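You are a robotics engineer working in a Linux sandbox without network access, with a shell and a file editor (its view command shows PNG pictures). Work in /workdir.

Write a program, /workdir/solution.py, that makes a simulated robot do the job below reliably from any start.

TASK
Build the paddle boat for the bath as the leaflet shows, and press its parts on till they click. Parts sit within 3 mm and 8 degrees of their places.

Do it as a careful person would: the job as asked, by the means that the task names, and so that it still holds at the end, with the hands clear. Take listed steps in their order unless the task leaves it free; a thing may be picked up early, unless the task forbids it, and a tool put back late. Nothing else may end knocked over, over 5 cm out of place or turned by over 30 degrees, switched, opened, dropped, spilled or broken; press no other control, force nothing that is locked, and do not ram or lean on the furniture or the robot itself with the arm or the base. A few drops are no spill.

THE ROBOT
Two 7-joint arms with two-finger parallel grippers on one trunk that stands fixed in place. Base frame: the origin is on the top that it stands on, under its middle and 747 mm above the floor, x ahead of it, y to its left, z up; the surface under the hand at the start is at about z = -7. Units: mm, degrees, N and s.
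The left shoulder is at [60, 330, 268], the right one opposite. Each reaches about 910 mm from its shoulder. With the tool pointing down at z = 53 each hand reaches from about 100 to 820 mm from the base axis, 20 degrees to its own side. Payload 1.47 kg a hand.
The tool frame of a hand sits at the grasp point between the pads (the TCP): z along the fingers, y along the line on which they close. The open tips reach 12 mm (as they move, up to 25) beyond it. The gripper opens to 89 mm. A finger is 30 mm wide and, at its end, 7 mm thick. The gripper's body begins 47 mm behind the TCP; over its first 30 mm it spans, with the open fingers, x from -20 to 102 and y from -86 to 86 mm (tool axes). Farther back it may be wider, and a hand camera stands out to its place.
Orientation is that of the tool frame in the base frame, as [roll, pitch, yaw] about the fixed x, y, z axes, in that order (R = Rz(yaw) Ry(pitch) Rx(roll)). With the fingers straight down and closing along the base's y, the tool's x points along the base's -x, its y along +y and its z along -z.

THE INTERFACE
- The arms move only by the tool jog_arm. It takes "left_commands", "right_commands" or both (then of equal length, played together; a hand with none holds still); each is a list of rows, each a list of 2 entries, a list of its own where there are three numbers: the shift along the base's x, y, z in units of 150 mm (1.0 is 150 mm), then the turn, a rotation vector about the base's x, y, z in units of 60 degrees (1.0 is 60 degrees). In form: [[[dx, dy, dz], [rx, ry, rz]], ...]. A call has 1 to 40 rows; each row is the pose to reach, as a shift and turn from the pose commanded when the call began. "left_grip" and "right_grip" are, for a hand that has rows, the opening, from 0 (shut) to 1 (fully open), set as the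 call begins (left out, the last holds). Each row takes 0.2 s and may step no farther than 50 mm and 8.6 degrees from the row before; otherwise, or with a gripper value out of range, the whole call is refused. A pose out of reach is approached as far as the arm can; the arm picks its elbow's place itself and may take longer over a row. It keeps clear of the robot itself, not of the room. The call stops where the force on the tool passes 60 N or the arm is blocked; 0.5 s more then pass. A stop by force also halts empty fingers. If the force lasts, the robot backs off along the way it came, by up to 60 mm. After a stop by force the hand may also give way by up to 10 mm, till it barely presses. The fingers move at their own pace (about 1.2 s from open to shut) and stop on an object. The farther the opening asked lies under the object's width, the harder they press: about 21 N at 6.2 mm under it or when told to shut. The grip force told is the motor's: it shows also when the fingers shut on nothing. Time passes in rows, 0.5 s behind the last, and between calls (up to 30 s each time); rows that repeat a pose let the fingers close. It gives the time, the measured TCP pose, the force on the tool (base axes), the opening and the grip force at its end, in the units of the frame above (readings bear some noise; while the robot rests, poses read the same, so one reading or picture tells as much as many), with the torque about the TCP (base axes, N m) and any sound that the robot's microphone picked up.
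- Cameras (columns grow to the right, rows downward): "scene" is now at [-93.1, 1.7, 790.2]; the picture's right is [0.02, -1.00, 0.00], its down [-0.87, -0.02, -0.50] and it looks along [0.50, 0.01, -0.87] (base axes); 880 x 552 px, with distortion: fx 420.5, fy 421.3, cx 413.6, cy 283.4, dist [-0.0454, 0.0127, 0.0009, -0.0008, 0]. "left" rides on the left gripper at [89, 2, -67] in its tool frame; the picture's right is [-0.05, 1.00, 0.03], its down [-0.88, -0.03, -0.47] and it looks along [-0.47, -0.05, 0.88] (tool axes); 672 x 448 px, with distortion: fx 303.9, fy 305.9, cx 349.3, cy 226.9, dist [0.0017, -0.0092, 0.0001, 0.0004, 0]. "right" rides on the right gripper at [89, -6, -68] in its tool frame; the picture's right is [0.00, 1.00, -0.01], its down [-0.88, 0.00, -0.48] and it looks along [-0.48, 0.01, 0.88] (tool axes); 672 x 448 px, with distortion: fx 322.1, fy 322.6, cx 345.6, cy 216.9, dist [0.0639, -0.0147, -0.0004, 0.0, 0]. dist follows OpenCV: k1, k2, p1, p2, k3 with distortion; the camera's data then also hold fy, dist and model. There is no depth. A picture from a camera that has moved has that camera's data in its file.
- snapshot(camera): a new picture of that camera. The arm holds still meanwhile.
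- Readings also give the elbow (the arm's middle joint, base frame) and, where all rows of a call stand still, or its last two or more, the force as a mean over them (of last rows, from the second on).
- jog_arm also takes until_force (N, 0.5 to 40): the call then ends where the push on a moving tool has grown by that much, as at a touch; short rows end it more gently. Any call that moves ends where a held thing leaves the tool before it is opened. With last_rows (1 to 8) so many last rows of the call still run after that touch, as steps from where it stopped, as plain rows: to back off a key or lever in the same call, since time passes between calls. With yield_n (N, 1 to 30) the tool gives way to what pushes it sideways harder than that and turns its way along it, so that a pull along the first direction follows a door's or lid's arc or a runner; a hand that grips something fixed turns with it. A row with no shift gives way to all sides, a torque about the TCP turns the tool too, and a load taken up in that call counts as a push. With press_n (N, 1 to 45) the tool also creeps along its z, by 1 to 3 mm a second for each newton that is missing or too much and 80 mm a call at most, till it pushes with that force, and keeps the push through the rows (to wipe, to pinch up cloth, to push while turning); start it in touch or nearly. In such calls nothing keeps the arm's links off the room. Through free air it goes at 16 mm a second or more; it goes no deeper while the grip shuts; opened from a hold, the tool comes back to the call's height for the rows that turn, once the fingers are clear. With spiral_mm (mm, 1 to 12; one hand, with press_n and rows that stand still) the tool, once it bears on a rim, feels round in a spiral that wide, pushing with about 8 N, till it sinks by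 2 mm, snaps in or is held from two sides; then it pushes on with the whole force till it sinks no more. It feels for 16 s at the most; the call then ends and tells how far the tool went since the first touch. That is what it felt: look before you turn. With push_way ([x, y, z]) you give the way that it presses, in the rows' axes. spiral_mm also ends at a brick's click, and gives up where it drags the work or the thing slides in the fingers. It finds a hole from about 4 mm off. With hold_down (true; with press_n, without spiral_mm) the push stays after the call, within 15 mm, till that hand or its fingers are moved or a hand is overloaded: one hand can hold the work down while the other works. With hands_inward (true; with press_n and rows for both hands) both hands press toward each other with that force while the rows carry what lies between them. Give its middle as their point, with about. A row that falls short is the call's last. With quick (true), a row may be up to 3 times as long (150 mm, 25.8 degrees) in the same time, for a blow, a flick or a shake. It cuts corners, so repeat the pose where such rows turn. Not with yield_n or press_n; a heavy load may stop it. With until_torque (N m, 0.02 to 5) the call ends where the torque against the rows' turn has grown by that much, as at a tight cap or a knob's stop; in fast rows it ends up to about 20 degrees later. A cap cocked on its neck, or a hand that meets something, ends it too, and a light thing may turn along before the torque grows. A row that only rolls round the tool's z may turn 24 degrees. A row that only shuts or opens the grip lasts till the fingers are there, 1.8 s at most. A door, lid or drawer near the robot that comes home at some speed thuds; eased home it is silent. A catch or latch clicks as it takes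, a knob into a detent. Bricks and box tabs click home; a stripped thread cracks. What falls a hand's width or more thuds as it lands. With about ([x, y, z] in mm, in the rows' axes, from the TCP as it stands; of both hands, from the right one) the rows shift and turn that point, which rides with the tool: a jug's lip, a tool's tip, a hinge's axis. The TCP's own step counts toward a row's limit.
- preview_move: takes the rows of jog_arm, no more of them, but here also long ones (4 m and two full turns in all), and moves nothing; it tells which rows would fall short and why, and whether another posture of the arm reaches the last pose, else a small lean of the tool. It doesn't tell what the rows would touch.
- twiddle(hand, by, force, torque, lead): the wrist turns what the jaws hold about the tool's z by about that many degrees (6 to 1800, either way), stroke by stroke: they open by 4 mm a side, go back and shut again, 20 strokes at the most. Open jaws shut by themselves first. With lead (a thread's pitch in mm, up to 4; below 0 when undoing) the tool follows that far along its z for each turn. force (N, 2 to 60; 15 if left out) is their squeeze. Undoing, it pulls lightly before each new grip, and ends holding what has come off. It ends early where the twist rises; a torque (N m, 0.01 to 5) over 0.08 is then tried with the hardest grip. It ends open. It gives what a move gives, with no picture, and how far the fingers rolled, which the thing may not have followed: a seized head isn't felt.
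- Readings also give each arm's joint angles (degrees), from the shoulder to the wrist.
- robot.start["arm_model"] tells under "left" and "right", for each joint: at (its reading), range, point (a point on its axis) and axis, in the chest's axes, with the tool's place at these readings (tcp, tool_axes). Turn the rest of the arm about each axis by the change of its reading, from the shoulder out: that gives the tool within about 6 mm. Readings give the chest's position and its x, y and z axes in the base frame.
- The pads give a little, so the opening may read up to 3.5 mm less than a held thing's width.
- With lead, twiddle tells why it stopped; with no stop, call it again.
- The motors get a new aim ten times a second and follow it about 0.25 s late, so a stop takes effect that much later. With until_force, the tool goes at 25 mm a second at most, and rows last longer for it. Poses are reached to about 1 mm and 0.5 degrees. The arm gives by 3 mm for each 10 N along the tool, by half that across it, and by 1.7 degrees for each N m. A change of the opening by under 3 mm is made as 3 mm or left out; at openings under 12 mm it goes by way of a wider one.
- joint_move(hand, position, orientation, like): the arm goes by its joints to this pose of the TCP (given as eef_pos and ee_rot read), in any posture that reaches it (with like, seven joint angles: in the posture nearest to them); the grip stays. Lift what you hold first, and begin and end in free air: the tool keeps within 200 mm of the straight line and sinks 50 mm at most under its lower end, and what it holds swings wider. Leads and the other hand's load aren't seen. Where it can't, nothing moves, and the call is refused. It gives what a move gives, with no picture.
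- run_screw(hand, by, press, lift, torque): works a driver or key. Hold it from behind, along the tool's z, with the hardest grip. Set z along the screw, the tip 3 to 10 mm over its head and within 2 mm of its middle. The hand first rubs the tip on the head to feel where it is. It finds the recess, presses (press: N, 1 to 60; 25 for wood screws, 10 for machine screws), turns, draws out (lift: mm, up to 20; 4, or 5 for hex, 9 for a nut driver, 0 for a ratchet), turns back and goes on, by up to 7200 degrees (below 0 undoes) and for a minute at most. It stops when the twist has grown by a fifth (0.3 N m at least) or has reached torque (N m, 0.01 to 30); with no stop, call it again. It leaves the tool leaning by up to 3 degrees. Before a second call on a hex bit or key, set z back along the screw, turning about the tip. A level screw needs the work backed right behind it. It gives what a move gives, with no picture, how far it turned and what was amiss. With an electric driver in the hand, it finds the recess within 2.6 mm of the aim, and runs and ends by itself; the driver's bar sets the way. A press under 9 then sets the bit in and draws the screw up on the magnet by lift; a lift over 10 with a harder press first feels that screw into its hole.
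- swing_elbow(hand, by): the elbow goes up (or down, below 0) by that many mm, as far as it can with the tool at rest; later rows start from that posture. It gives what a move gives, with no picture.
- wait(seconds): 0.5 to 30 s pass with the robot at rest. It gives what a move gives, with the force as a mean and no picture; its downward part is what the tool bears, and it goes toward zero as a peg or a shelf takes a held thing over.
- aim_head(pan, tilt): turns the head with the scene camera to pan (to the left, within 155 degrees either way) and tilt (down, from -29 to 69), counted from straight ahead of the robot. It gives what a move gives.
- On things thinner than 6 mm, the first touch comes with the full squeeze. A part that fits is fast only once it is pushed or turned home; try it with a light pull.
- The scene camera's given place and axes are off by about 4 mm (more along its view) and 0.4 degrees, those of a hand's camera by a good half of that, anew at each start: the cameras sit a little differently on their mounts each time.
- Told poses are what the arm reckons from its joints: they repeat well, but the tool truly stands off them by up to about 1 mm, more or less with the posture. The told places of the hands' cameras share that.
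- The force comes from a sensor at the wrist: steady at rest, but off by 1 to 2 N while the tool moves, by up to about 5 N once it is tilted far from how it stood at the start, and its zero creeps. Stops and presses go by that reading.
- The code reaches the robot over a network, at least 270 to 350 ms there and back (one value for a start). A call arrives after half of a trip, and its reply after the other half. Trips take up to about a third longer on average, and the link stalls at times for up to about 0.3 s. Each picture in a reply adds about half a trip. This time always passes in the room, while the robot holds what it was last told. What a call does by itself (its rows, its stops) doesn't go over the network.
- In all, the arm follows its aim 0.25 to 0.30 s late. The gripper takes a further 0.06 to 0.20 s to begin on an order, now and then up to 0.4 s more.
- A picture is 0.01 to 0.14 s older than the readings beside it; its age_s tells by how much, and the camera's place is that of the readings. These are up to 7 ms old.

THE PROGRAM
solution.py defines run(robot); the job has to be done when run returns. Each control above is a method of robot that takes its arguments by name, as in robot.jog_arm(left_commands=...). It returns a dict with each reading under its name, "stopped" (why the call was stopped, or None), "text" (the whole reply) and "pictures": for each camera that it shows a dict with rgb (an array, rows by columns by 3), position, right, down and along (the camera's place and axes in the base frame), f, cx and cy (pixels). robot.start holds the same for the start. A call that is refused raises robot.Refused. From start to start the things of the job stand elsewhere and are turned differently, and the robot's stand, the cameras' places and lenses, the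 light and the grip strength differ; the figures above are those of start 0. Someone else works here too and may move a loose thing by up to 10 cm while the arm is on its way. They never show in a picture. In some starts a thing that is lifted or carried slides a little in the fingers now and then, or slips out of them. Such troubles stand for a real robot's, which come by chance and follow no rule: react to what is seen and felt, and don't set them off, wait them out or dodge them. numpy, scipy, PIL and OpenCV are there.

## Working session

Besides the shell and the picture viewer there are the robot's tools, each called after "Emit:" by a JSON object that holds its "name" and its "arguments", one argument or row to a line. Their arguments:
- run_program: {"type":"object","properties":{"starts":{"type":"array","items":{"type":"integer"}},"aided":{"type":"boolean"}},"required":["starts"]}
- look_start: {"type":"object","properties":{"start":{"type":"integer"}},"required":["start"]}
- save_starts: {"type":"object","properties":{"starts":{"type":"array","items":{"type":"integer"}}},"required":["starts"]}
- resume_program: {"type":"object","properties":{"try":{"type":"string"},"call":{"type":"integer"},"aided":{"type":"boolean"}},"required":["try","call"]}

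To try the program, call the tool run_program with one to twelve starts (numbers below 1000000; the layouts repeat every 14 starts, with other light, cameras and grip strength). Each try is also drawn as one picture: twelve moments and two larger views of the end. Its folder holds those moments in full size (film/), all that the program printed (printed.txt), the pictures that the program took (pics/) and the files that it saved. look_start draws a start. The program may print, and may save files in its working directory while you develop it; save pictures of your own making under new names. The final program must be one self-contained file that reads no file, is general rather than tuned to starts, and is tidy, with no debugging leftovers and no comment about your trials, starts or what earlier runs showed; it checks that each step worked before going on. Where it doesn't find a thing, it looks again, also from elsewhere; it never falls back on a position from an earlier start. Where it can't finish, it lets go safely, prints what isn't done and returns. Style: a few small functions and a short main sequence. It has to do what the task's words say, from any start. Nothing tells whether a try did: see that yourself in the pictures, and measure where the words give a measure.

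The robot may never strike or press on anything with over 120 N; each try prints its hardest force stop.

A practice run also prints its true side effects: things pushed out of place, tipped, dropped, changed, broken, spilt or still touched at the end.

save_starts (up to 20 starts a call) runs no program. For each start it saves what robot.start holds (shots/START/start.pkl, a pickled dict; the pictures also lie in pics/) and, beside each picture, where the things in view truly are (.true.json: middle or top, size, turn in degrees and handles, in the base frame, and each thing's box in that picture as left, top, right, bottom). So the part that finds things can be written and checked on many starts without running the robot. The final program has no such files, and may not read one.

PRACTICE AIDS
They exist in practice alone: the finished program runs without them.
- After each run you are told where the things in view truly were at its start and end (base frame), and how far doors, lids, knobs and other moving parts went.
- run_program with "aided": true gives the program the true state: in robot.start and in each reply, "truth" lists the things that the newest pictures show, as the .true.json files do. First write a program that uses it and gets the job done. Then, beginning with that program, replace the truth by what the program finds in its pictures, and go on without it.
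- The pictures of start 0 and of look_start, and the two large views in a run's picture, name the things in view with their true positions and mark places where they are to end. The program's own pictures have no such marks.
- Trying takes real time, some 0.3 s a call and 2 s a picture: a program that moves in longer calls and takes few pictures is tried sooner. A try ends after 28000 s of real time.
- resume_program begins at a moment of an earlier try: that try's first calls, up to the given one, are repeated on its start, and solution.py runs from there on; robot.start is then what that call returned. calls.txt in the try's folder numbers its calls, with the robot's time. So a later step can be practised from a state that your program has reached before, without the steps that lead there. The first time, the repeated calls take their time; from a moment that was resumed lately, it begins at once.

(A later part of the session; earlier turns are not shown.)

```bash
cd /workdir && cp -r src src_022 && cp solution.py dev/solution_022.py && ls && wc -l src/*.py && python3 dev/digest.py 022_start25 022_start34 2>&1 | cut -c1-260
```

```text
build.sh
dev
mont.py
pics
runs
shots
solution.py
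src
src_011
src_014
src_016
src_018
src_021
src_022
start0
truth.py
v
   78 src/a_geometry.py
  100 src/b_shapes.py
  124 src/c_parts.py
  142 src/d_views.py
  142 src/e_finding.py
  135 src/f_arm.py
   96 src/g_hand.py
  166 src/h_bench.py
  111 src/i_moving.py
  203 src/j_survey.py
  193 src/k_grasps.py
  328 src/l_skills.py
 1818 total
== 022_start25
69 wheel l19 10/10 STOP
85 hull l15 30/30 STOP level[-0.6 -0.2  0.5]
122 ballast l15 0/0 | (0.0,0.0)z0.2 seen0.75
147 cabin l7 0/0 | (0.6,-1.0)z1.4 a0.8 snap3N z0.0
175 wheel l8 10/0 | (-0.1,-0.1)z-0.7 seen0.70
201 clip l113 40/40 !!the left arm is held up 
233 clip r20 0/0 | (0.0,0.4)z5.1 @[-0.5  3.9  4.4] | (-1.2,0.7)z4.6 @[-0.3  4.6  4. ] | (1.1,-0.2)z4.3 @[1.  3.9 4.2] | (0.9,1.7)z4.5 @[0.6 5.5 4.4] | (-0.3,0.0)z4.6 @[-0.7  2.6  4.3] | (-0.6,2.2)z4.4 @[-0.7  6.3  4.1] | (0.5,-1.7)z4.3 @[-0.1  2.4  4.2] | (1.8
335 clip l73 10/10
359 clip r25 10/10 | (0.4,0.8)z5.9 @[-2.9  2.5  4.7] | (1.6,-0.3)z5.5 @[-1.2  0.7  4.7] | (-0.7,1.6)z5.3 @[-3.5  4.2  4.7] !!the clip has turned in the fingers  held0.31[0. 0. 0.]
422 clip r27 0/0 !!it found no way there; nothing moved  | (0.6,0.1)z5.8 @[0.4 4.1 4.7] | (0.5,-0.9)z5.0 @[-0.9  2.9  4.4] | (-0.7,1.9)z4.6 @[-1.8  5.5  4.2] | (-1.4,0.0)z5.0 @[-2.8  4.   4.8] held0.49[ 0.5 -0.  -0.1] | (1.1,0.3)z4.8 @[-0.7  3.8  4.7] | (-1.0,
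526 clip l49 10/10 | (0.2,0.1)z6.2 @[0.6 2.7 5.4] | (0.3,-1.4)z5.5 @[0.7 0.8 4.8] | (0.1,1.0)z5.5 @[0.2 3.2 4.7] | (-1.3,0.5)z5.2 @[-0.8  2.9  4.4] | (2.3,-0.5)z5.1 @[2.9 1.7 4.4] | (-1.5,-1.3)z5.0 @[-1.1  1.1  4.5] | (1.9,0.4)z5.0 @[2.5 2.7 4.7] | (0.0,1.7)z5
== 022_start34
 !!the ballast is not to be found 
190 ballast l22 0/0 held0.44[-0.9 -0.  -0.5]
213 crown r23 0/0
232 hull l5 0/0 STOP !!something is in the way  STOP !!something is in the way  STOP
267 hull r6 0/0 !!the hull has turned in the fingers  held0.37[0. 0. 0.] STOP !!something is in the way 
301 hull l7 0/0 level[-0.2 -0.2  0.6]
339 ballast l12 0/0 | (0.3,-0.4)z0.2 seen0.79
362 cabin l5 0/0 | (0.4,0.0)z1.1 a0.1 HOME snap15N [ 0.4  0.1 -1.4]
400 wheel r11 0/0 | (-0.5,0.0)z0.0 seen0.71
430 clip r29 10/10 held0.82[-0.5  0.2  2.4] | (-0.2,0.3)z2.3 a0.4? snap3N z-1.7
474 clip r28 40/40 held0.86[-1.9  0.   2.4]
495 clip r21 0/0 | (-0.6,0.4)z2.5 a1.0 snap13N z-1.8
536 vent r32 35/50
560 vent l13 0/0 | (0.1,0.0)z5.6 @[0.1 0.  0.2] a0.9 HOME snap23N [-0.2 -0.9 -1.6]
604 vent r31 54/30
630 vent l15 0/0 | (0.1,-0.1)z5.7 @[ 0.  -2.   0.3] a0.6 HOME snap22N [ 0.4 -0.3 -1.8]
677 stack l104 9/9 !!the left arm is held up 
701 stack r63 53/40
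730 stack l6 0/0 | (0.0,-0.4)z7.0 @[-1.3  0.   0.9] a0.4 HOME snap33N [-0.2  0.4 -1.5]
780 wheelhouse r25 40/40
806 wheelhouse l5 0/0 w0.0 !!the fingers don't hold the part 
```

```bash
cd /workdir && cat src/a_*.py src/b_*.py src/c_*.py
```

```text
"""Builds the paddle boat: finds each part by its shape, stands it up if need be, and presses it on.

Lengths are in mm. A pose is a 4x4 matrix. A part's origin is under its middle, with z up as it is
fitted and x toward the bow.
"""
import copy
import functools
import itertools
from collections import namedtuple
from contextlib import contextmanager, nullcontext, suppress

import cv2
import numpy as np
from scipy import ndimage
from scipy.optimize import least_squares
from scipy.sparse.csgraph import dijkstra
from scipy.spatial import ConvexHull, cKDTree
from scipy.spatial.distance import cdist
from scipy.spatial.transform import Rotation

HANDS = ("left", "right")
UP = np.array([0.0, 0.0, 1.0])
inverse, norm = np.linalg.inv, np.linalg.norm


class Failed(Exception):
    """A step did not work."""


# ---------------------------------------------------------------- poses

def unit(v):
    v = np.asarray(v, float)
    return v / np.maximum(norm(v, axis=-1, keepdims=True), 1e-9)


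def pose(place=(0, 0, 0), turn=(0, 0, 0)):
    """The pose at a place, turned by a rotation vector in degrees."""
    out = np.eye(4)
    out[:3, :3] = cv2.Rodrigues(np.radians(np.asarray(turn, float)))[0]
    out[:3, 3] = place
    return out


def yawed(angle):
    return pose(turn=(0, 0, angle))


def apply(at, points):
    return np.asarray(points, float) @ at[:3, :3].T + at[:3, 3]


def between(a, b):
    """The shift and the turn that lead from pose a to pose b."""
    turn = Rotation.from_matrix(b[:3, :3] @ a[:3, :3].T).as_rotvec(degrees=True)
    return b[:3, 3] - a[:3, 3], turn


def apart(a, b):
    return tuple(norm(v) for v in between(a, b))


def lean(at):
    """Degrees between a pose's z and the vertical."""
    return np.degrees(np.arccos(np.clip(at[..., 2, 2], -1, 1)))


def levelled(at):
    return pose(at[:3, 3]) @ yawed(np.degrees(np.arctan2(at[1, 0], at[0, 0])))


def grid(*axes):
    return np.stack(np.meshgrid(*axes, indexing="ij"), -1).reshape(-1, len(axes)).astype(float)


def draw_by_weight(weights, count):
    """So many indices, spread evenly by weight."""
    return np.searchsorted(np.cumsum(weights), (np.arange(count) + 0.5) / count * np.sum(weights))


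# ---------------------------------------------------------------- shapes

BLUE, RED, ORANGE, YELLOW, GREEN, WHITE, GREY, BLACK, BOARD, ANY = range(10)


def loft(core, out, profile, colour):
    """A solid as a stack of rings; each step of the profile is (offset, z) or (offset, z, colour).

    A profile that ends where it began is a hoop; any other gets flat ends.
    """
    rings = [np.c_[core + out * step[0], np.full(len(out), step[1])] for step in profile]
    colours = [step[2] if len(step) > 2 else colour for step in profile]
    if profile[0] == profile[-1]:
        return np.array(rings), colours[1:]
    ends = [np.broadcast_to(ring.mean(0), ring.shape) for ring in (rings[0], rings[-1])]
    return np.array([ends[0], *rings, ends[1]]), colours + colours[-1:]


def circle(degrees):
    return np.c_[np.cos(np.radians(degrees)), np.sin(np.radians(degrees))]


def lathe(profile, colour, x=0, y=0):
    return loft(np.array([x, y]), circle(np.arange(0, 360, 12)), profile, colour)


def block(length, width, profile, colour, corner=1.0, x=0, y=0):
    signs = np.repeat([[1, 1], [-1, 1], [-1, -1], [1, -1]], 3, 0)
    out = circle(np.add.outer([0, 90, 180, 270], [0, 45, 90]).ravel())
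    core = signs * [length / 2 - corner, width / 2 - corner] + out * corner + [x, y]
    return loft(core, signs, profile, colour)


def peg(size, low, high, chamfer=1.0):
    return [(size, low), (size, high - chamfer), (size - chamfer, high)]


def socket(size, depth):
    return [(size, depth, ANY), (size, 0, ANY)]


def arc(radius, z, across, up, degrees):
    return [(round(radius + across * c, 3), round(z + up * s, 3)) for c, s in circle(degrees)]


def moved(solid, place=(0, 0, 0), turn=(0, 0, 0)):
    return apply(pose(place, turn), solid[0]), solid[1]


class Shape:
    """The faces of some solids, with points spread over their edges and their skin."""

    def __init__(self, solids, scale=1.0):
        faces, edges = zip(*(self.mesh(rings * scale, colours) for rings, colours in solids))
        self.faces, self.normals, colours = (np.concatenate(v) for v in zip(*faces))
        start, run, sides, marked = (np.concatenate(v) for v in zip(*edges))
        corners = self.faces.reshape(-1, 3)
        self.middle = (corners.min(0) + corners.max(0)) / 2
        self.radius = norm(corners - self.middle, axis=1).max()
        self.corners = np.unique(corners.round(2), axis=0)
        length = norm(run, axis=1)
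        count = np.ceil(length / np.clip(self.radius / 20, 1, 2.5)).astype(int)
        i = np.repeat(np.arange(len(count)), count)
        share = (np.arange(len(i)) - (np.cumsum(count) - count)[i] + 0.5) / count[i]
        self.edge, self.edge_run = start[i] + run[i] * share[:, None], unit(run[i])
        self.edge_sides, self.edge_marked, self.edge_length = sides[i], marked[i], length[i] / count[i]
        self.edge_sharp = (sides[i, 0] * sides[i, 1]).sum(1) < 0.75
        self.spread_skin(colours)
        self.planes = ConvexHull(self.corners).equations

    def holds(self, points, margin=0):
        """Which points lie within the shape's convex hull."""
        return (points @ self.planes[:, :3].T + self.planes[:, 3]).max(1) < margin

    @staticmethod
    def mesh(rings, colours):
        ahead = np.roll(rings, -1, 1)
        normals = unit(np.cross(ahead[1:] - rings[:-1], rings[1:] - ahead[:-1]))
        tint = np.repeat(np.array(colours)[:, None], rings.shape[1], 1)
        faces = np.concatenate([np.stack([rings[:-1], ahead[:-1], ahead[1:]], 2),
                                np.stack([rings[:-1], ahead[1:], rings[1:]], 2)]).reshape(-1, 3, 3)
        real = norm(np.cross(faces[:, 1] - faces[:, 0], faces[:, 2] - faces[:, 0]), axis=1) > 1e-3
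        own = np.r_[normals, normals].reshape(-1, 3)
        neighbour = np.r_[np.roll(normals, 1, 0), np.roll(normals, 1, 1)].reshape(-1, 3)
        start = np.r_[rings[:-1], rings[:-1]].reshape(-1, 3)
        run = np.r_[ahead[:-1], rings[1:]].reshape(-1, 3) - start
        marked = np.r_[tint != np.roll(tint, 1, 0), np.zeros(tint.shape, bool)].ravel()
        return ((faces[real], own[real], np.r_[tint, tint].ravel()[real]),
                (start, run, np.stack([own, neighbour], 1), marked))

    def spread_skin(self, colours):
        sides = self.faces[:, 1:] - self.faces[:, :1]
        area = np.cumsum(norm(np.cross(sides[:, 0], sides[:, 1]), axis=1) / 2)
        i = np.searchsorted(area, np.arange(0, area[-1], 0.5))
        mix = np.random.default_rng(0).dirichlet([1, 1, 1], len(i))
        self.dust = np.einsum("nk,nkj->nj", mix, self.faces[i])
        some = slice(None, None, min(len(i) // 300, 50))
        self.skin, self.skin_normals, self.skin_colours = self.dust[some], self.normals[i[some]], colours[i[some]]


# ---------------------------------------------------------------- the kit, at its nominal size

def hull_solids():
    half = [(-75.2, 40), (60, 40), (95, 30), (118, 14.2)]
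    deck = np.array([(x, -y) for x, y in half] + [(126.2, 0)] + half[::-1])
    sides = [(-7.6, 0, RED), (0, 18, RED), (0, 35.2), (-0.5, 36)]
    hatch = [(0, z) for z in (36, 40.4, 41.2, 41.2, 39.7, 18)]
    rings, colours = loft(deck, (deck - [4, 0]) / [79, 40], sides + hatch, BLUE)
    limits = np.array([(39, 22.7), (39, 22.7), (38.2, 21.9), (26.3, 14.3)] + [(24.8, 12.8)] * 3)[:, None]
    rings[5:, :, :2] = np.clip(rings[5:, :, :2], -limits, limits)
    studs = [lathe(peg(4.4, 36, 44), BLUE, x, y) for x, y in ((-61.4, 22.1), (-61.4, -22.1), (66.1, 0), (103.3, 0))]
    arms = [block(54.3, 10.7, peg(0, 18.8, 29.9, 0.6), BLUE, 0.7, -99.15, y) for y in (-33.6, 33.6)]
    prongs = [block(5.3, 9, peg(0, 29.9, 46), BLUE, 1, x, y) for x in (-119.9, -105.3) for y in (-33.6, 33.6)]
    return [(rings, colours), *studs, *arms, *prongs]


def wheel_solids():
    rims = [lathe([(22, a), (27.8, a), (27.8, a + 2.6), (22, a + 2.6), (22, a)], YELLOW) for a in (-22, 19.4)]
    paddles = [moved(block(53.2, 2.6, [(0, -20.4), (0, 20.4)], YELLOW, 0.2), turn=(0, 0, a)) for a in (0, 60, 120)]
    return [moved(s, (0, 0, 27.8), (90, 0, 0)) for s in (*rims, *paddles, lathe([(4.1, -39), (4.1, 39)], WHITE))]


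def porthole(radius, x, z, width):
    return moved(lathe([(radius, -width / 2 - 0.1), (radius, width / 2 + 0.1)], ANY), (x, 0, z), (90, 0, 0))


def pennant():
    corners = np.array([(-6, 4.3), (-6, 22.6), (-30.5, 13.9)])
    return moved(loft(corners, 0 * corners, [(0, -0.4), (0, 0.4)], GREEN), turn=(90, 0, 0))


BEAK = lathe(arc(0, 28.9, 5.4, 2.2, np.arange(-75, 76, 30)), ORANGE, 9.7)
SOLIDS = {
    "hull": hull_solids(),
    "cabin": [block(86, 53, socket(-3.5, 14) + peg(0, 0, 32), WHITE, 5), lathe(peg(6.9, 32, 40), WHITE, -21),
              block(26, 30, peg(0, 32, 39), WHITE, 2, 22), *(porthole(5, x, 18.6, 53) for x in (-27, -9, 9, 27))],
    "wheel": wheel_solids(),
    "wheelhouse": [block(34, 38, socket(-3.5, 7) + peg(0, 0, 26), GREEN, 3.6),
                   block(26, 30, peg(0, 26, 32), GREEN, 2), porthole(7.2, 0, 15.5, 38)],
    "roof": [block(40, 46, socket(-6.5, 7) + [(0, 0), (0, 12), (-2.5, 14)], RED, 3)],
    "ballast": [block(48.6, 24.7, [(-1, 0)] + peg(0, 1, 31), GREY, 1.8)],
    "ring": [lathe(arc(17.2, 5.9, 4.5, 5.9, np.arange(0, 361, 20)), ORANGE)],
    "duck": [lathe(socket(4.8, 9) + [(12.5, 0), (12.5, 19), (11, 22.4)], YELLOW),
             lathe(arc(0, 30.9, 10.6, 10.6, np.arange(-60, 61, 20)), YELLOW), lathe(peg(7.5, 38.4, 44), BLUE),
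             BEAK, *(lathe(arc(0, 33.9, 1.4, 1.4, np.arange(-75, 76, 30)), BLACK, 8.6, y) for y in (-5.1, 5.1))],
    "stack": [lathe(socket(7.4, 8) + peg(12.1, 0, 40, 0.7) + peg(7.1, 40, 47), YELLOW)],
    "mast": [lathe(socket(5, 9) + peg(10.5, 0, 15.6) + [(6.1, 15.6), (6.1, 69.3)] + peg(4.1, 69.3, 80), WHITE)],
    "vent": [lathe(socket(5.2, 9) + [(8.5, 0), (8.5, 23.7)], WHITE),
             lathe([(8.5, 23.7), (11.2, 25.7), (11.2, 29.7), (8.7, 32.5), (3.8, 34)], ORANGE)],
    "crown": [lathe(socket(7.5, 8) + [(14.4, 0), (14.4, 14.3), (10.1, 15), (1, 15, GREY)], BLACK)],
    "flag": [lathe(socket(4.8, 9) + peg(7.9, 0, 24, 0.7), GREEN), pennant()],
    "clip": [block(27, 16, socket(-3, 8) + peg(0, 0, 15, 0.7), RED, 1.5)],
}


def faces(way, width, half, low, high, aside=0, cost=0):
    """A hold on two sides, with the jaws closing at some angle about z, or at any if that is None."""
    points = grid(np.linspace(-half, half, 9), np.linspace(low, high, 9))
    return Hold(way, pose((0, aside, 0)), width, points, cost)


def ends(length, radius):
    """A hold on the top and the bottom."""
    return Hold(0, pose(UP * length / 2, (90, 0, 0)), length, radius * circle(np.arange(0, 360, 10)))


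def axle_end(side, angle):
    """A hold on one end of the wheel's axle, with the jaws closing at some angle about it."""
    return Hold(0, pose((32 * side, 0, 27.8), (angle, 0, 0)), 8.2, grid(range(-4, 5), [0]), cost=100, slope=1)


# A hold: its angle about z, a frame along whose y the jaws close, the width between them, the points
# (x, z) that a pad can touch, a cost if it is a makeshift, and how steeply the jaws may close.
Hold = namedtuple("Hold", "way frame width points cost slope", defaults=[0, 0.45])
# A kind of part: the degrees about z after which it looks the same (0: round), each (tilt, roll) in
# which it usually rests, those that it takes only after a fall, and its holds.
Kind = namedtuple("Kind", "turn rests rare holds")
UPRIGHT, TIPPED = [(0, 0)], [(180, 0), (90, 0), (90, 90)]
KINDS = {
    "hull": Kind(360, UPRIGHT, [], [faces(90, 27.2, 8, 22, 35, aside) for aside in (-26.4, 26.4)]),
    "cabin": Kind(360, UPRIGHT, TIPPED + [(90, 180), (90, 270)], [faces(90, 53, 14, 8, 31)]),
    "wheel": Kind(180, [(tilt, 0) for tilt in (-15, 0, 15, 30)], [(54, 90)],
                  [Hold(90, pose(), 44, 26.5 * circle(np.arange(0, 360, 10)) + [0, 27.8]),
                   *(axle_end(side, angle) for side in (-1, 1) for angle in range(0, 180, 10))]),
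    "wheelhouse": Kind(180, UPRIGHT, TIPPED, [faces(0, 34, 14, 3, 25), faces(90, 38, 13, 3, 25)]),
    "roof": Kind(180, UPRIGHT, TIPPED, [faces(0, 40, 14, 1, 12), faces(90, 46, 14, 1, 12)]),
    "ballast": Kind(180, UPRIGHT, TIPPED[1:], [faces(90, 24.6, 14, 14, 30), faces(0, 48.7, 10, 14, 30)]),
    "ring": Kind(0, UPRIGHT, [], [faces(None, 42.5, 0, 4, 8)]),
    "duck": Kind(360, [(98, roll) for roll in range(0, 360, 45)] + UPRIGHT, [],
                 [faces(None, 24.8, 0, 1, 19), faces(None, 28.4, 0, 1, 19, cost=20), ends(44, 6)]),
    "stack": Kind(0, [(90, 0)] + UPRIGHT, [], [faces(None, 24, 0, 14, 39), ends(47, 6)]),
    "mast": Kind(0, [(94.7, 0)] + UPRIGHT, [],
                 [faces(None, 12.2, 0, 22, 42), faces(None, 12.2, 0, 42, 62), faces(None, 21, 0, 1, 14)]),
    "vent": Kind(0, [(83.5, 0)] + UPRIGHT, [], [faces(None, 22.8, 0, 23.6, 28.2), ends(34, 4)]),
    "crown": Kind(0, UPRIGHT, TIPPED[:2], [faces(None, 28.8, 0, 1, 14)]),
    "flag": Kind(360, [(90, 0), (90, 96), (90, 264)] + UPRIGHT, TIPPED[:1], [faces(90, 15.8, 0, 2, 23), ends(24, 7)]),
    "clip": Kind(180, UPRIGHT, TIPPED, [faces(0, 27, 6.5, 1, 14), faces(90, 16, 12, 1, 14)]),
}

# The leaflet's steps in their order: the part, its place on the hull, over how many mm it slides on,
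# and, if it has no catch to click, how high over its place it is let go.
Step = namedtuple("Step", "name place travel drop", defaults=[0])
STEPS = [
    Step("ballast", (0, 0, 18), 23, 4),
    Step("cabin", (0, 0, 36), 13),
    Step("wheel", (-112.6, 0, 6.2), 16, 1),
    Step("clip", (-112.6, 33.6, 40), 6),
    Step("clip", (-112.6, -33.6, 40), 6),
    Step("vent", (-61.4, 22.1, 36), 8),
    Step("vent", (-61.4, -22.1, 36), 8),
    Step("stack", (-21, 0, 68), 8),
    Step("wheelhouse", (22, 0, 68), 7),
    Step("ring", (-21, 0, 68), 47, 3),
    Step("crown", (-21, 0, 108), 7),
    Step("roof", (22, 0, 94), 6),
    Step("duck", (66.1, 0, 36), 8),
    Step("mast", (103.3, 0, 36), 8),
    Step("flag", (103.3, 0, 105.3), 11),
]
FOREDECK = np.array([84.7, 0, 36])
BOARD_SIZE = np.array([670, 330, 7])
LEAFLET = Shape([moved(block(420, 297, [(0, -2), (0, 0)], ANY, y=148.5), turn=(60, 0, 0))])
```

```bash
cd /workdir && cat src/d_*.py src/e_*.py src/f_*.py
```

```text
# ---------------------------------------------------------------- pictures and edge fitting

class View:
    """An undistorted picture with its camera's pose and the things that may hide others in it."""

    def __init__(self, picture):
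        self.matrix = np.array([[picture["f"], 0, picture["cx"]],
                                [0, picture.get("fy", picture["f"]), picture["cy"]], [0, 0, 1.0]])
        self.size = np.array(picture["rgb"].shape[1::-1])
        maps = cv2.initUndistortRectifyMap(self.matrix, np.array(picture.get("dist", [0.0] * 5), float),
                                           None, self.matrix, tuple(self.size), cv2.CV_32F)
        self.rgb = cv2.remap(np.ascontiguousarray(picture["rgb"]), *maps, cv2.INTER_CUBIC,
                             borderMode=cv2.BORDER_REPLICATE)
        self.lab = cv2.GaussianBlur(cv2.cvtColor(np.float32(self.rgb) / 255, cv2.COLOR_RGB2Lab), (0, 0), 0.6)
        self.camera = pose(picture["position"])
        axes = np.c_[picture["right"], picture["down"], picture["along"]]
        self.camera[:3, :3] = Rotation.from_matrix(axes).as_matrix()
        self.open, self.fingers, self.robot = np.ones(self.rgb.shape[:2], bool), [], []
        self.colours = self.odd = self.edges = self.hand = self.tool = None

    @property
    def eye(self):
        return self.camera[:3, 3]

    def project(self, points):
        """Pixels and depths."""
        local = (points - self.eye) @ self.camera[:3, :3] @ self.matrix.T
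        depth = np.maximum(local[..., 2], 1.0)
        return local[..., :2] / depth[..., None], depth

    def read(self, image, pixels, *layer):
        at = np.clip(np.rint(pixels), 0, self.size - 1).astype(int)
        return image[(*layer, at[..., 1], at[..., 0])]

    def cover(self, bodies):
        """Leaves out the parts of the picture that some convex bodies hide."""
        self.open = np.ones(self.rgb.shape[:2], bool)
        for pixels, depth in map(self.project, bodies):
            if depth.min() > 10:
                cv2.fillConvexPoly(self.open.view(np.uint8), cv2.convexHull(np.int32(pixels)), 0)

    def shows(self, pixels):
        return ((pixels > 4) & (pixels < self.size - 5)).all(-1) & self.read(self.open, pixels)


def hidden(eye, points, things):
    """Which points lie behind one of the (shape, pose) pairs."""
    out = np.zeros(len(points), bool)
    for shape, at in things:
        origin = apply(inverse(at), eye)
        rays = apply(inverse(at), points) - origin
        near = norm(np.cross(unit(rays), shape.middle - origin), axis=1) < shape.radius
        rays = np.float32(rays[near] - 1.5 * unit(rays[near]))
        faces = shape.faces - origin
        offset = (faces[:, 0] * shape.normals).sum(1)
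        front = offset < -1e-6
        behind = rays @ np.float32(shape.normals[front] / offset[front, None]).T > 1
        for k in range(3):
            behind &= rays @ np.float32(unit(np.cross(faces[front, k], faces[front, k - 1]))).T > 0
        out[near] |= behind.any(1)
    return out


def outline(view, shape, at, others=(), most=4000, silhouette=False):
    """The edge points of a shape that show in a view, their normals in the picture, and their weights."""
    facing = np.einsum("nkj,nj->nk", shape.edge_sides, unit(apply(inverse(at), view.eye) - shape.edge))
    rim = facing[:, 0] * facing[:, 1] < 0
    i = np.flatnonzero(rim | ((facing.min(1) > 0.15) & (shape.edge_sharp | shape.edge_marked)))
    stride = 1 + len(i) // most
    i = i[::stride]
    bulge = unit(shape.edge_sides[i].sum(1))
    seen = view.shows(view.project(apply(at, shape.edge[i]))[0])
    probes = apply(at, shape.edge[i] + 0.2 * bulge)[seen]
    seen[seen] = ~hidden(view.eye, probes + silhouette * (probes - view.eye), [(shape, at), *others])
    i, bulge = i[seen], bulge[seen]
    pixels = view.project(apply(at, shape.edge[i]))[0]
    run = view.project(apply(at, shape.edge[i] + shape.edge_run[i]))[0] - pixels
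    outward = view.project(apply(at, shape.edge[i] + bulge))[0] - pixels
    across = run[:, ::-1] * [1, -1]
    normals = unit(np.where((rim & ~shape.edge_sharp)[i, None], outward, across))
    normals *= np.where((normals * outward).sum(1) < 0, -1, 1)[:, None]
    weights = stride * shape.edge_length[i] * np.abs((across * normals).sum(1))
    return shape.edge[i], normals, weights * np.where((rim | shape.edge_marked)[i], 1, 0.2)


def find_edges(view, pixels, normals, span):
    """For each pixel, how far along its normal the likeliest edge lies, and how clear it is (0 to 1)."""
    steps = np.arange(-span - 1, span + 1.01, 0.5)
    line = pixels[:, None] + steps[:, None] * normals[:, None]
    along = (normals[:, ::-1] * [1, -1])[:, None]
    strips = [cv2.remap(view.lab, np.float32(line + k * along), None, cv2.INTER_CUBIC,
                        borderMode=cv2.BORDER_REPLICATE) for k in (-1, 0, 1)]
    mean = sum(strips) / 3
    slope = norm(mean[:, 2:] - mean[:, :-2], axis=2)
    sideways = norm(strips[2] - strips[0], axis=2)[:, 2:-2] / 2
    before, here, after = slope[:, :-2], slope[:, 1:-1], slope[:, 2:]
    clear = here ** 2 / (here ** 2 + 9) * ((here >= before) & (here > after) & (sideways < 0.6 * here))
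    best = np.arange(len(line)), (clear * here ** 0.3 * np.exp(-(steps[2:-2] / span) ** 2)).argmax(1)
    bend = np.minimum(before[best] + after[best] - 2 * here[best], -1e-6)
    return steps[2:-2][best[1]] + np.clip((before[best] - after[best]) / bend / 4, -0.25, 0.25), clear[best]


def fit(views, shape, at, doubt, others=(), spans=(6, 4, 2.5, 2), frame=None, focus=None, silhouette=False):
    """Moves a shape till its edges lie on those of the views; gives its pose and the share that agree.

    doubt: how far it may be off, as shift (3), turn (3) and size (in percent) in the given frame.
    focus: a point of the shape around which the edges count most.
    """
    frame = pose(apply(at, shape.middle)) if frame is None else frame
    local, free = inverse(frame) @ at, np.flatnonzero(doubt)
    basis = np.eye(7)[free] * np.array(doubt, float)[free, None]

    def placed(x):
        v = x @ basis
        return frame @ pose(v[:3], v[3:6]) @ np.diag([1 + v[6] / 100] * 3 + [1]) @ local

    def misses(x):
        now = placed(x)
        return np.concatenate([(v.project(apply(now, p))[0] * n).sum(1) - aim for v, p, n, aim in pairs])

    x = np.zeros(len(free))
    for span in spans:
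        pairs, weights, clarity = [], [], []
        for view in views:
            points, normals, weight = outline(view, shape, placed(x), others, silhouette=silhouette)
            if len(points) > 8:
                pixels = view.project(apply(placed(x), points))[0]
                offset, clear = find_edges(view, pixels, normals, span)
                pairs.append((view, points, normals, (pixels * normals).sum(1) + offset))
                weights.append(weight if focus is None else weight / (1 + ((points - focus) ** 2).sum(1) / 900))
                clarity.append(clear)
        if not pairs:
            return at, 0.0
        weights, clarity = np.concatenate(weights), np.concatenate(clarity)
        for _ in range(4):
            miss = misses(x)
            slopes = np.array([(misses(x + d) - miss) / 1e-3 for d in np.eye(len(x)) * 1e-3])
            trust = 0.3 * weights * clarity / (1 + (miss / (0.35 * span)) ** 2) ** 2
            x = x - np.linalg.solve((slopes * trust) @ slopes.T + np.eye(len(x)), (slopes * trust) @ miss + x)
    return placed(x), np.average(clarity * np.exp(-misses(x) ** 2 / 1.5), weights=weights + 1e-9)


# ---------------------------------------------------------------- finding things

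BOARD_TINT = np.array([0.92, 1.0, 0.95])
MAP_X, MAP_Y = np.arange(-40, 1080, 4), np.arange(-900, 900, 4)


def within(value, low, high, soft):
    return np.clip(np.minimum(value - low, high - value) / soft + 0.5, 0, 1)


def board_tint(views, middle):
    """The board's colour in one camera: the least red of the dull colours round a point on it."""
    points = middle + grid(range(-200, 201, 8), range(-200, 201, 8), [0])
    seen = [(view, view.project(points)[0]) for view in views]
    rgb = np.concatenate([view.read(cv2.blur(view.rgb, (5, 5)), at[view.shows(at)]) for view, at in seen]) + 1.0
    rgb = rgb[(rgb.min(1) > 0.65 * rgb.max(1)) & (rgb.min(1) > 45) & (rgb.max(1) < 245)]
    if len(rgb) < 300:
        return BOARD_TINT
    rgb = rgb[np.argsort(rgb[:, 0] / rgb[:, 1:].mean(1))[len(rgb) // 10:len(rgb) // 2]]
    return np.median(rgb / rgb[:, 1:2], axis=0)


def classify(view, tint):
    """Gives a view its maps of the kit's colours and of edges in eight directions."""
    rgb = np.float32((cv2.GaussianBlur(view.rgb, (0, 0), 0.8) + 1.0) / tint)
    hue, sat, value = cv2.split(cv2.cvtColor(rgb * np.float32(BOARD_TINT), cv2.COLOR_RGB2HSV))
    hue = (hue + 60) % 360 - 60
    board = within(np.ptp(np.log(cv2.blur(rgb, (5, 5))), axis=2), -1, 0.1, 0.04) * (value > 35) * view.open
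    value /= np.median(value[board > 0.5]) if board.mean() > 0.05 else 0.7 * np.median(value)
    warm = (hue > 10) & (hue < 55) & (sat > 0.15)
    vivid = within(sat, 0.35, 2, 0.15)
    if warm.mean() > 0.08:
        vivid *= within(np.hypot((hue - np.median(hue[warm])) / 7, (sat - np.median(sat[warm])) / 0.13), 1, 99, 0.6)
    pale = within(sat, -1, 0.17, 0.08)
    view.colours = np.uint8(255 * np.array([
        within(hue, 197, 245, 10) * within(sat, 0.2, 2, 0.1), within(hue, -30, 19, 8) * within(sat, 0.3, 2, 0.15),
        within(hue, 11, 38, 6) * vivid, within(hue, 37, 68, 6) * vivid,
        within(hue, 80, 140, 10) * within(sat, 0.22, 2, 0.1), pale * within(value, 1.2, 9, 0.3),
        pale * np.maximum(within(value, 1.12, 1.9, 0.2), 0.7 - 0.3 * board),
        within(value, -1, 0.55, 0.3) * within(sat * value, -1, 0.12, 0.08), board * within(value, 0.4, 1.5, 0.2)]))
    ground = cv2.resize(cv2.medianBlur(view.rgb[::4, ::4].copy(), 31), tuple(view.size))
    contrast = ((view.lab - cv2.cvtColor(np.float32(ground) / 255, cv2.COLOR_RGB2Lab)) ** 2) @ [1, 3, 3]
    view.odd = np.float16(contrast / (contrast + 400))
    across, down = (cv2.Sobel(view.lab, -1, *order, scale=1 / 8) for order in ((1, 0), (0, 1)))
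    slopes = np.array([((np.float32(c) * across + np.float32(s) * down) ** 2).sum(2)
                       for c, s in circle(np.arange(8) * 22.5)])
    edges = np.uint8(255 * slopes / (slopes + 4 * np.roll(slopes, 4, 0) + 12))
    view.edges = np.array([cv2.dilate(layer, np.ones((3, 3))) for layer in edges])


def plan_view(views, images, z):
    """The mean of one image for each view, as seen from straight above the level z."""
    points, total, weight = grid(MAP_X, MAP_Y, [z]), 0, 1e-3
    for view, image in zip(views, images):
        pixels = view.project(points)[0]
        trust = view.shows(pixels) * (300 / norm(points - view.eye, axis=1)) ** 3
        total, weight = total + trust * view.read(image, pixels) / 255, weight + trust
    return (total / weight).reshape(len(MAP_X), -1)


def blobs(views, shape, z):
    """Places where a patch of a shape's colours stands out, and how clearly."""
    colours = np.flatnonzero(np.bincount(shape.skin_colours)[:BOARD] > 0.08 * len(shape.skin))
    size = shape.radius / 4
    shown = plan_view(views, [view.colours[colours].max(0) * (view.odd if size < 20 else 1) for view in views], z)
    shown = ndimage.grey_closing(np.sqrt(shown), 6)
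    peaks = ndimage.gaussian_filter(shown, size / 3) - ndimage.gaussian_filter(shown, size)
    i, j = np.nonzero((peaks == ndimage.maximum_filter(peaks, int(min(size, 7)) * 2 + 1)) & (peaks > 0.04))
    return np.c_[MAP_X[i], MAP_Y[j], np.full(len(i), z)], peaks[i, j]


def colour_share(view, shape, at, offsets, others=()):
    """For some offsets in the picture, how much of a shape's visible skin has its colour."""
    points = apply(at, shape.skin)
    facing = (shape.skin_normals @ at[:3, :3].T * unit(view.eye - points)).sum(1)
    rarity = np.bincount(shape.skin_colours)[shape.skin_colours] ** -0.5
    i = draw_by_weight(facing * (facing > 0.3) * (shape.skin_colours != ANY) * rarity, 48)
    i = i[view.shows(view.project(points[i])[0]) & ~hidden(view.eye, points[i], [(shape, at), *others])]
    hits = view.read(view.colours, view.project(points[i])[0] + offsets[:, None], shape.skin_colours[i])
    return (hits.sum(1) / 255 + 0.5) / (len(i) + 1)


def edge_share(view, shape, at, offsets):
    """For some offsets in the picture, how much of a shape's outline lies near like edges."""
    points, normals, weights = outline(view, shape, at, most=90)
    way = np.rint(np.arctan2(normals[:, 1], normals[:, 0]) * 8 / np.pi).astype(int) % 8
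    hits = view.read(view.edges, view.project(apply(at, points))[0] + offsets[:, None], way)
    return hits @ weights / (255 * weights.sum() + 1)


def resting(shape, turned, place):
    """The pose in which a shape, turned so, rests with its middle over a place."""
    corners, middle = apply(turned, shape.corners), apply(turned, shape.middle)
    return pose(place - np.array([*middle[:2], corners[:, 2].min()])) @ turned


def guesses(views, part, rests, place, levels):
    """The likeliest few poses of a part that rests near a place, on one of some levels."""
    shape, found = part.shape, []
    steps = np.linspace(-1, 1, 17) * (8 + 0.45 * shape.radius)
    shifts = grid(steps, steps, np.subtract(levels, levels[0]))
    for tilt, roll in rests:
        turn = 360 if tilt % 180 and (roll or part.name != "wheel") else part.kind.turn
        for yaw in np.arange(0, turn or 1, np.clip(450 // shape.radius, 5, 15)):
            at = resting(shape, yawed(yaw) @ pose(turn=(0, tilt, 0)) @ yawed(roll), [*place[:2], levels[0]])
            middle, score = apply(at, shape.middle), 0
            for view in views:
                offsets = view.project(middle + shifts)[0] - view.project(middle)[0]
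                score += edge_share(view, shape, at, offsets) * (0.3 + colour_share(view, shape, at, offsets))
            found.append((score.max(), pose(shifts[score.argmax()]) @ at))
    found.sort(key=lambda pair: -pair[0])
    distinct = []
    for score, at in found:
        if score > 0.8 * found[0][0] and len(distinct) < 4 and all(apart(at, other)[1] > 25 for other in distinct):
            distinct.append(at)
    return distinct


Match = namedtuple("Match", "share at")
NO_MATCH, SURE = Match(0, None), 0.55


def best_match(matches):
    return max(matches, key=lambda match: match.share, default=NO_MATCH)


def refine(views, shape, at, others, doubt=(4, 4, 2, 6, 6, 8, 0), **options):
    """Fits a shape and tells how well its edges and colours agree."""
    at, share = fit(views, shape, at, doubt, others, **options)
    lengths = [outline(view, shape, at, others)[2].sum() for view in views]
    colours = [colour_share(view, shape, at, np.zeros((1, 2)), others)[0] for view in views]
    return Match(share * np.interp(np.dot(colours, lengths) / max(sum(lengths), 60), [0.1, 0.5, 1], [0, 0.9, 1]), at)


def best_views(views, point, radius, others, count=3):
    """The nearest views that show most of a disc round a point."""
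    probes = point + 0.7 * radius * unit(grid([-1, 0, 1], [-1, 0, 1], [0]))
    shown = [np.mean(view.shows(view.project(probes)[0]) & ~hidden(view.eye, probes, others)) for view in views]
    worth = [share ** 2 / norm(view.eye - point) for view, share in zip(views, shown)]
    return [views[i] for i in np.argsort(worth)[::-1] if shown[i] > 0.4][:count]


# ---------------------------------------------------------------- arm and gripper models

class Arm:
    """Kinematics of one arm, for many postures (in degrees) at once."""

    def __init__(self, model, chest):
        self.zero = np.array(model["at"], float)
        self.low, self.high = np.array(model["range"], float).T + [[5], [-5]]
        self.points = apply(chest, model["point"])
        self.axes = unit(model["axis"]) @ chest[:3, :3].T
        self.tool = pose(model["tcp"])
        self.tool[:3, :3] = Rotation.from_matrix(np.transpose(model["tool_axes"])).as_matrix()
        self.tool = chest @ self.tool
        self.shoulder = self.points[0]

    def forward(self, postures):
        """Tool poses, and the places and axes of the joints."""
        angles = np.radians(np.atleast_2d(postures) - self.zero)[..., None, None]
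        turn, shift = np.tile(np.eye(3), (len(angles), 1, 1)), 0
        points, axes = [], []
        for k, (point, axis) in enumerate(zip(self.points, self.axes)):
            points.append(turn @ point + shift)
            axes.append(turn @ axis)
            spin = np.cross(np.eye(3), axis)
            turn = turn @ (np.eye(3) + np.sin(angles[:, k]) * spin + (1 - np.cos(angles[:, k])) * (spin @ spin))
            shift = points[-1] - turn @ point
        tools = np.tile(np.eye(4), (len(angles), 1, 1))
        tools[:, :3, :3], tools[:, :3, 3] = turn, shift
        return tools @ self.tool, np.stack(points, 1), np.stack(axes, 1)

    def first_guess(self, tools, swivel):
        """Postures that face the given tool poses."""
        out = tools[:, :3, 3] - 200 * tools[:, :3, 2] - self.shoulder
        postures = np.tile([0.0, 15, swivel, 110, 0, 55, 0], (len(tools), 1))
        postures[:, 0] = np.degrees(np.arctan2(out[:, 1], out[:, 0])) * np.sign(self.axes[0, 2])
        now, _, axes = self.forward(postures)
        rest = Rotation.from_matrix(tools[:, :3, :3] @ now[:, :3, :3].transpose(0, 2, 1)).as_quat()
        postures[:, 6] = np.degrees(2 * np.arctan2((rest[:, :3] * axes[:, 6]).sum(1), rest[:, 3]))
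        return postures

    def solve(self, tools, postures=None, swivel=0):
        """Postures for some tool poses, near given ones or with the elbow up, and by how much they miss."""
        fresh = postures is None
        postures = self.first_guess(tools, swivel) if fresh else np.array(np.atleast_2d(postures), float)
        ease = np.array([1, 1, 0.15, 1, 1, 1, 1])
        for damping in np.geomspace(80, 4, 22 if fresh else 10):
            now, points, axes = self.forward(postures)
            twist = np.cross(now[:, :3, :3], tools[:, :3, :3], axis=1).sum(2) / 2
            miss = np.c_[tools[:, :3, 3] - now[:, :3, 3], 300 * twist]
            slopes = np.dstack([np.cross(axes, now[:, None, :3, 3] - points), 300 * axes]) * ease[:, None]
            pull = np.linalg.solve(slopes.transpose(0, 2, 1) @ slopes + damping ** 2 * np.eye(6), miss[..., None])
            postures += np.clip(np.degrees(slopes @ pull)[..., 0] * ease, -25, 25)
            if fresh:
                postures[:, 6] = (postures[:, 6] + 180) % 360 - 180
            postures[:, :6] = np.clip(postures, self.low, self.high)[:, :6]
        beyond = np.abs(postures - np.clip(postures, self.low, self.high)).max(1)
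        return postures, norm(miss, axis=1) + 5 * beyond

    def balls(self, postures, width):
        """Balls (x, y, z, radius) that cover the arm: the column's four first, the gripper's seven last."""
        tools, points, axes = self.forward(postures)
        shoulder, _, upper, elbow, wrist, _, flange = points.transpose(1, 0, 2)
        forearm = axes[:, 4] * ((wrist - elbow) * axes[:, 4]).sum(1, keepdims=True)
        knob = flange - axes[:, 6] * ((flange - wrist) * axes[:, 6]).sum(1, keepdims=True)
        balls = [(shoulder - k * UP, 64) for k in (240, 160, 80, 0)]
        balls += [(shoulder + k * axes[:, 1], 74) for k in (-55, 55)]
        balls += [(shoulder + k * (upper - shoulder), 70) for k in (0.3, 0.55, 0.8)]
        balls += [(elbow + k * axes[:, 3], 60) for k in (-50, 50)]
        balls += [(wrist - k * forearm, 56) for k in (0.8, 0.6, 0.4, 0.2)]
        balls += [(wrist, 68), (knob, 52), ((knob + flange) / 2, 50), (flange, 48)]
        gripper = [(0, 0, -120, 70), (0, 0, -60, 65), (85, 0, -80, 50)]
        gripper += [(0, side * width / 2, z, 35 - z) for z in (-20, 10) for side in (-1, 1)]
        balls += [(tools[:, :3] @ [x, y, z, 1], radius) for x, y, z, radius in gripper]
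        return np.stack([np.c_[at, np.full(len(at), radius)] for at, radius in balls], 1)

    def drawn_back(self, tools):
        """Tool poses drawn back so that fingers which are under a part or at an arm's foot can go straight up."""
        at_foot = norm(np.abs(tools[..., :2, 3]) - np.abs(self.shoulder[:2]), axis=-1) < 145
        out = tools.copy()
        out[..., 3] -= tools[..., 2] * np.maximum(16 * np.abs(tools[..., 2, 1]), 45 * at_foot)[..., None]
        return out

    def strain(self, postures):
        """A cost that grows toward the joints' limits, behind the post, a stretched elbow and a straight wrist."""
        slack = np.minimum(postures - self.low, self.high - postures)
        inward, elbow, wrist = postures[:, [0, 3, 5]].T
        return (20 * np.exp(-np.maximum(slack, 0) / 6).sum(1) + 0.03 * np.abs(postures[:, [2, 4]]).sum(1)
                + 0.1 * np.maximum(inward - 100, 0) ** 2 + 0.02 * np.maximum(50 - elbow, 0) ** 2
                + 4 * np.exp(-(wrist / 10) ** 2))


def fingertip(width):
    """How far the fingers reach beyond the TCP at some opening."""
    return np.sqrt(55 ** 2 - (width / 2 - 9) ** 2) - 30


def hand_boxes(width, opening):
    """Boxes (lower and upper corners) round the half y > 0 of a hand whose jaws move between two widths."""
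    inner, outer, tip = width / 2, opening / 2, fingertip(min(max(18, width), opening))
    return np.array([[(-15.5, inner, tip - 18), (15.5, outer + 7.5, tip)],
                     [(-15.5, inner, tip - 36), (15.5, outer + 11, tip - 18)],
                     [(-15.5, inner, tip - 50), (15.5, outer + 22, tip - 36)],
                     [(-18, inner, -77), (18, outer + 42, tip - 50)],
                     [(-22, 0, -77), (22, 52, -47)],
                     [(-43, 0, -160), (43, 57, -77)],
                     [(0, 0, -112), (108, 30, -52)]])


def box_corners(boxes):
    """The corners of some boxes and of their mirror images."""
    corners = boxes[:, :1] + grid([0, 1], [0, 1], [0, 1]) * (boxes[:, 1:] - boxes[:, :1])
    return np.r_[corners, corners * [1, -1, 1]]


def box_points(boxes):
    """Points all over some boxes and their mirror images, closer together on small ones."""
    points = []
    for low, high in boxes:
        counts = np.ceil((high - low) / np.clip((high - low).max() / 6, 4, 12)).astype(int) + 1
        shares = grid(*(np.linspace(0, 1, count) for count in counts))
        points.append(low + shares[(shares[:, 0] % 1 == 0) | (shares[:, 2] == 1)] * (high - low))
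    return np.concatenate(points + [half * [1, -1, 1] for half in points])


def finger_plate(width, tip, corner, near, far):
    plate = block(width, tip + 40, [(0, -abs(far - near) / 2), (0, abs(far - near) / 2)], BLACK, corner, y=tip / 2 - 20)
    return moved(plate, (0.3, (near + far) / 2, -1.8), (90, 0, 0))


FULL_OPENING, PAD_GIVE = 88.8, 0.6
OPEN_FINGERS = Shape([finger_plate(width, tip, corner, side * near, side * far) for side in (-1, 1)
                      for width, tip, corner, near, far in
                      ((29, 12.3, 2.4, 44.4, 46.1), (30.7, 13, 2.2, 46.1, 51.6), (30.7, -3.9, 0.3, 51.6, 52.3))])
```

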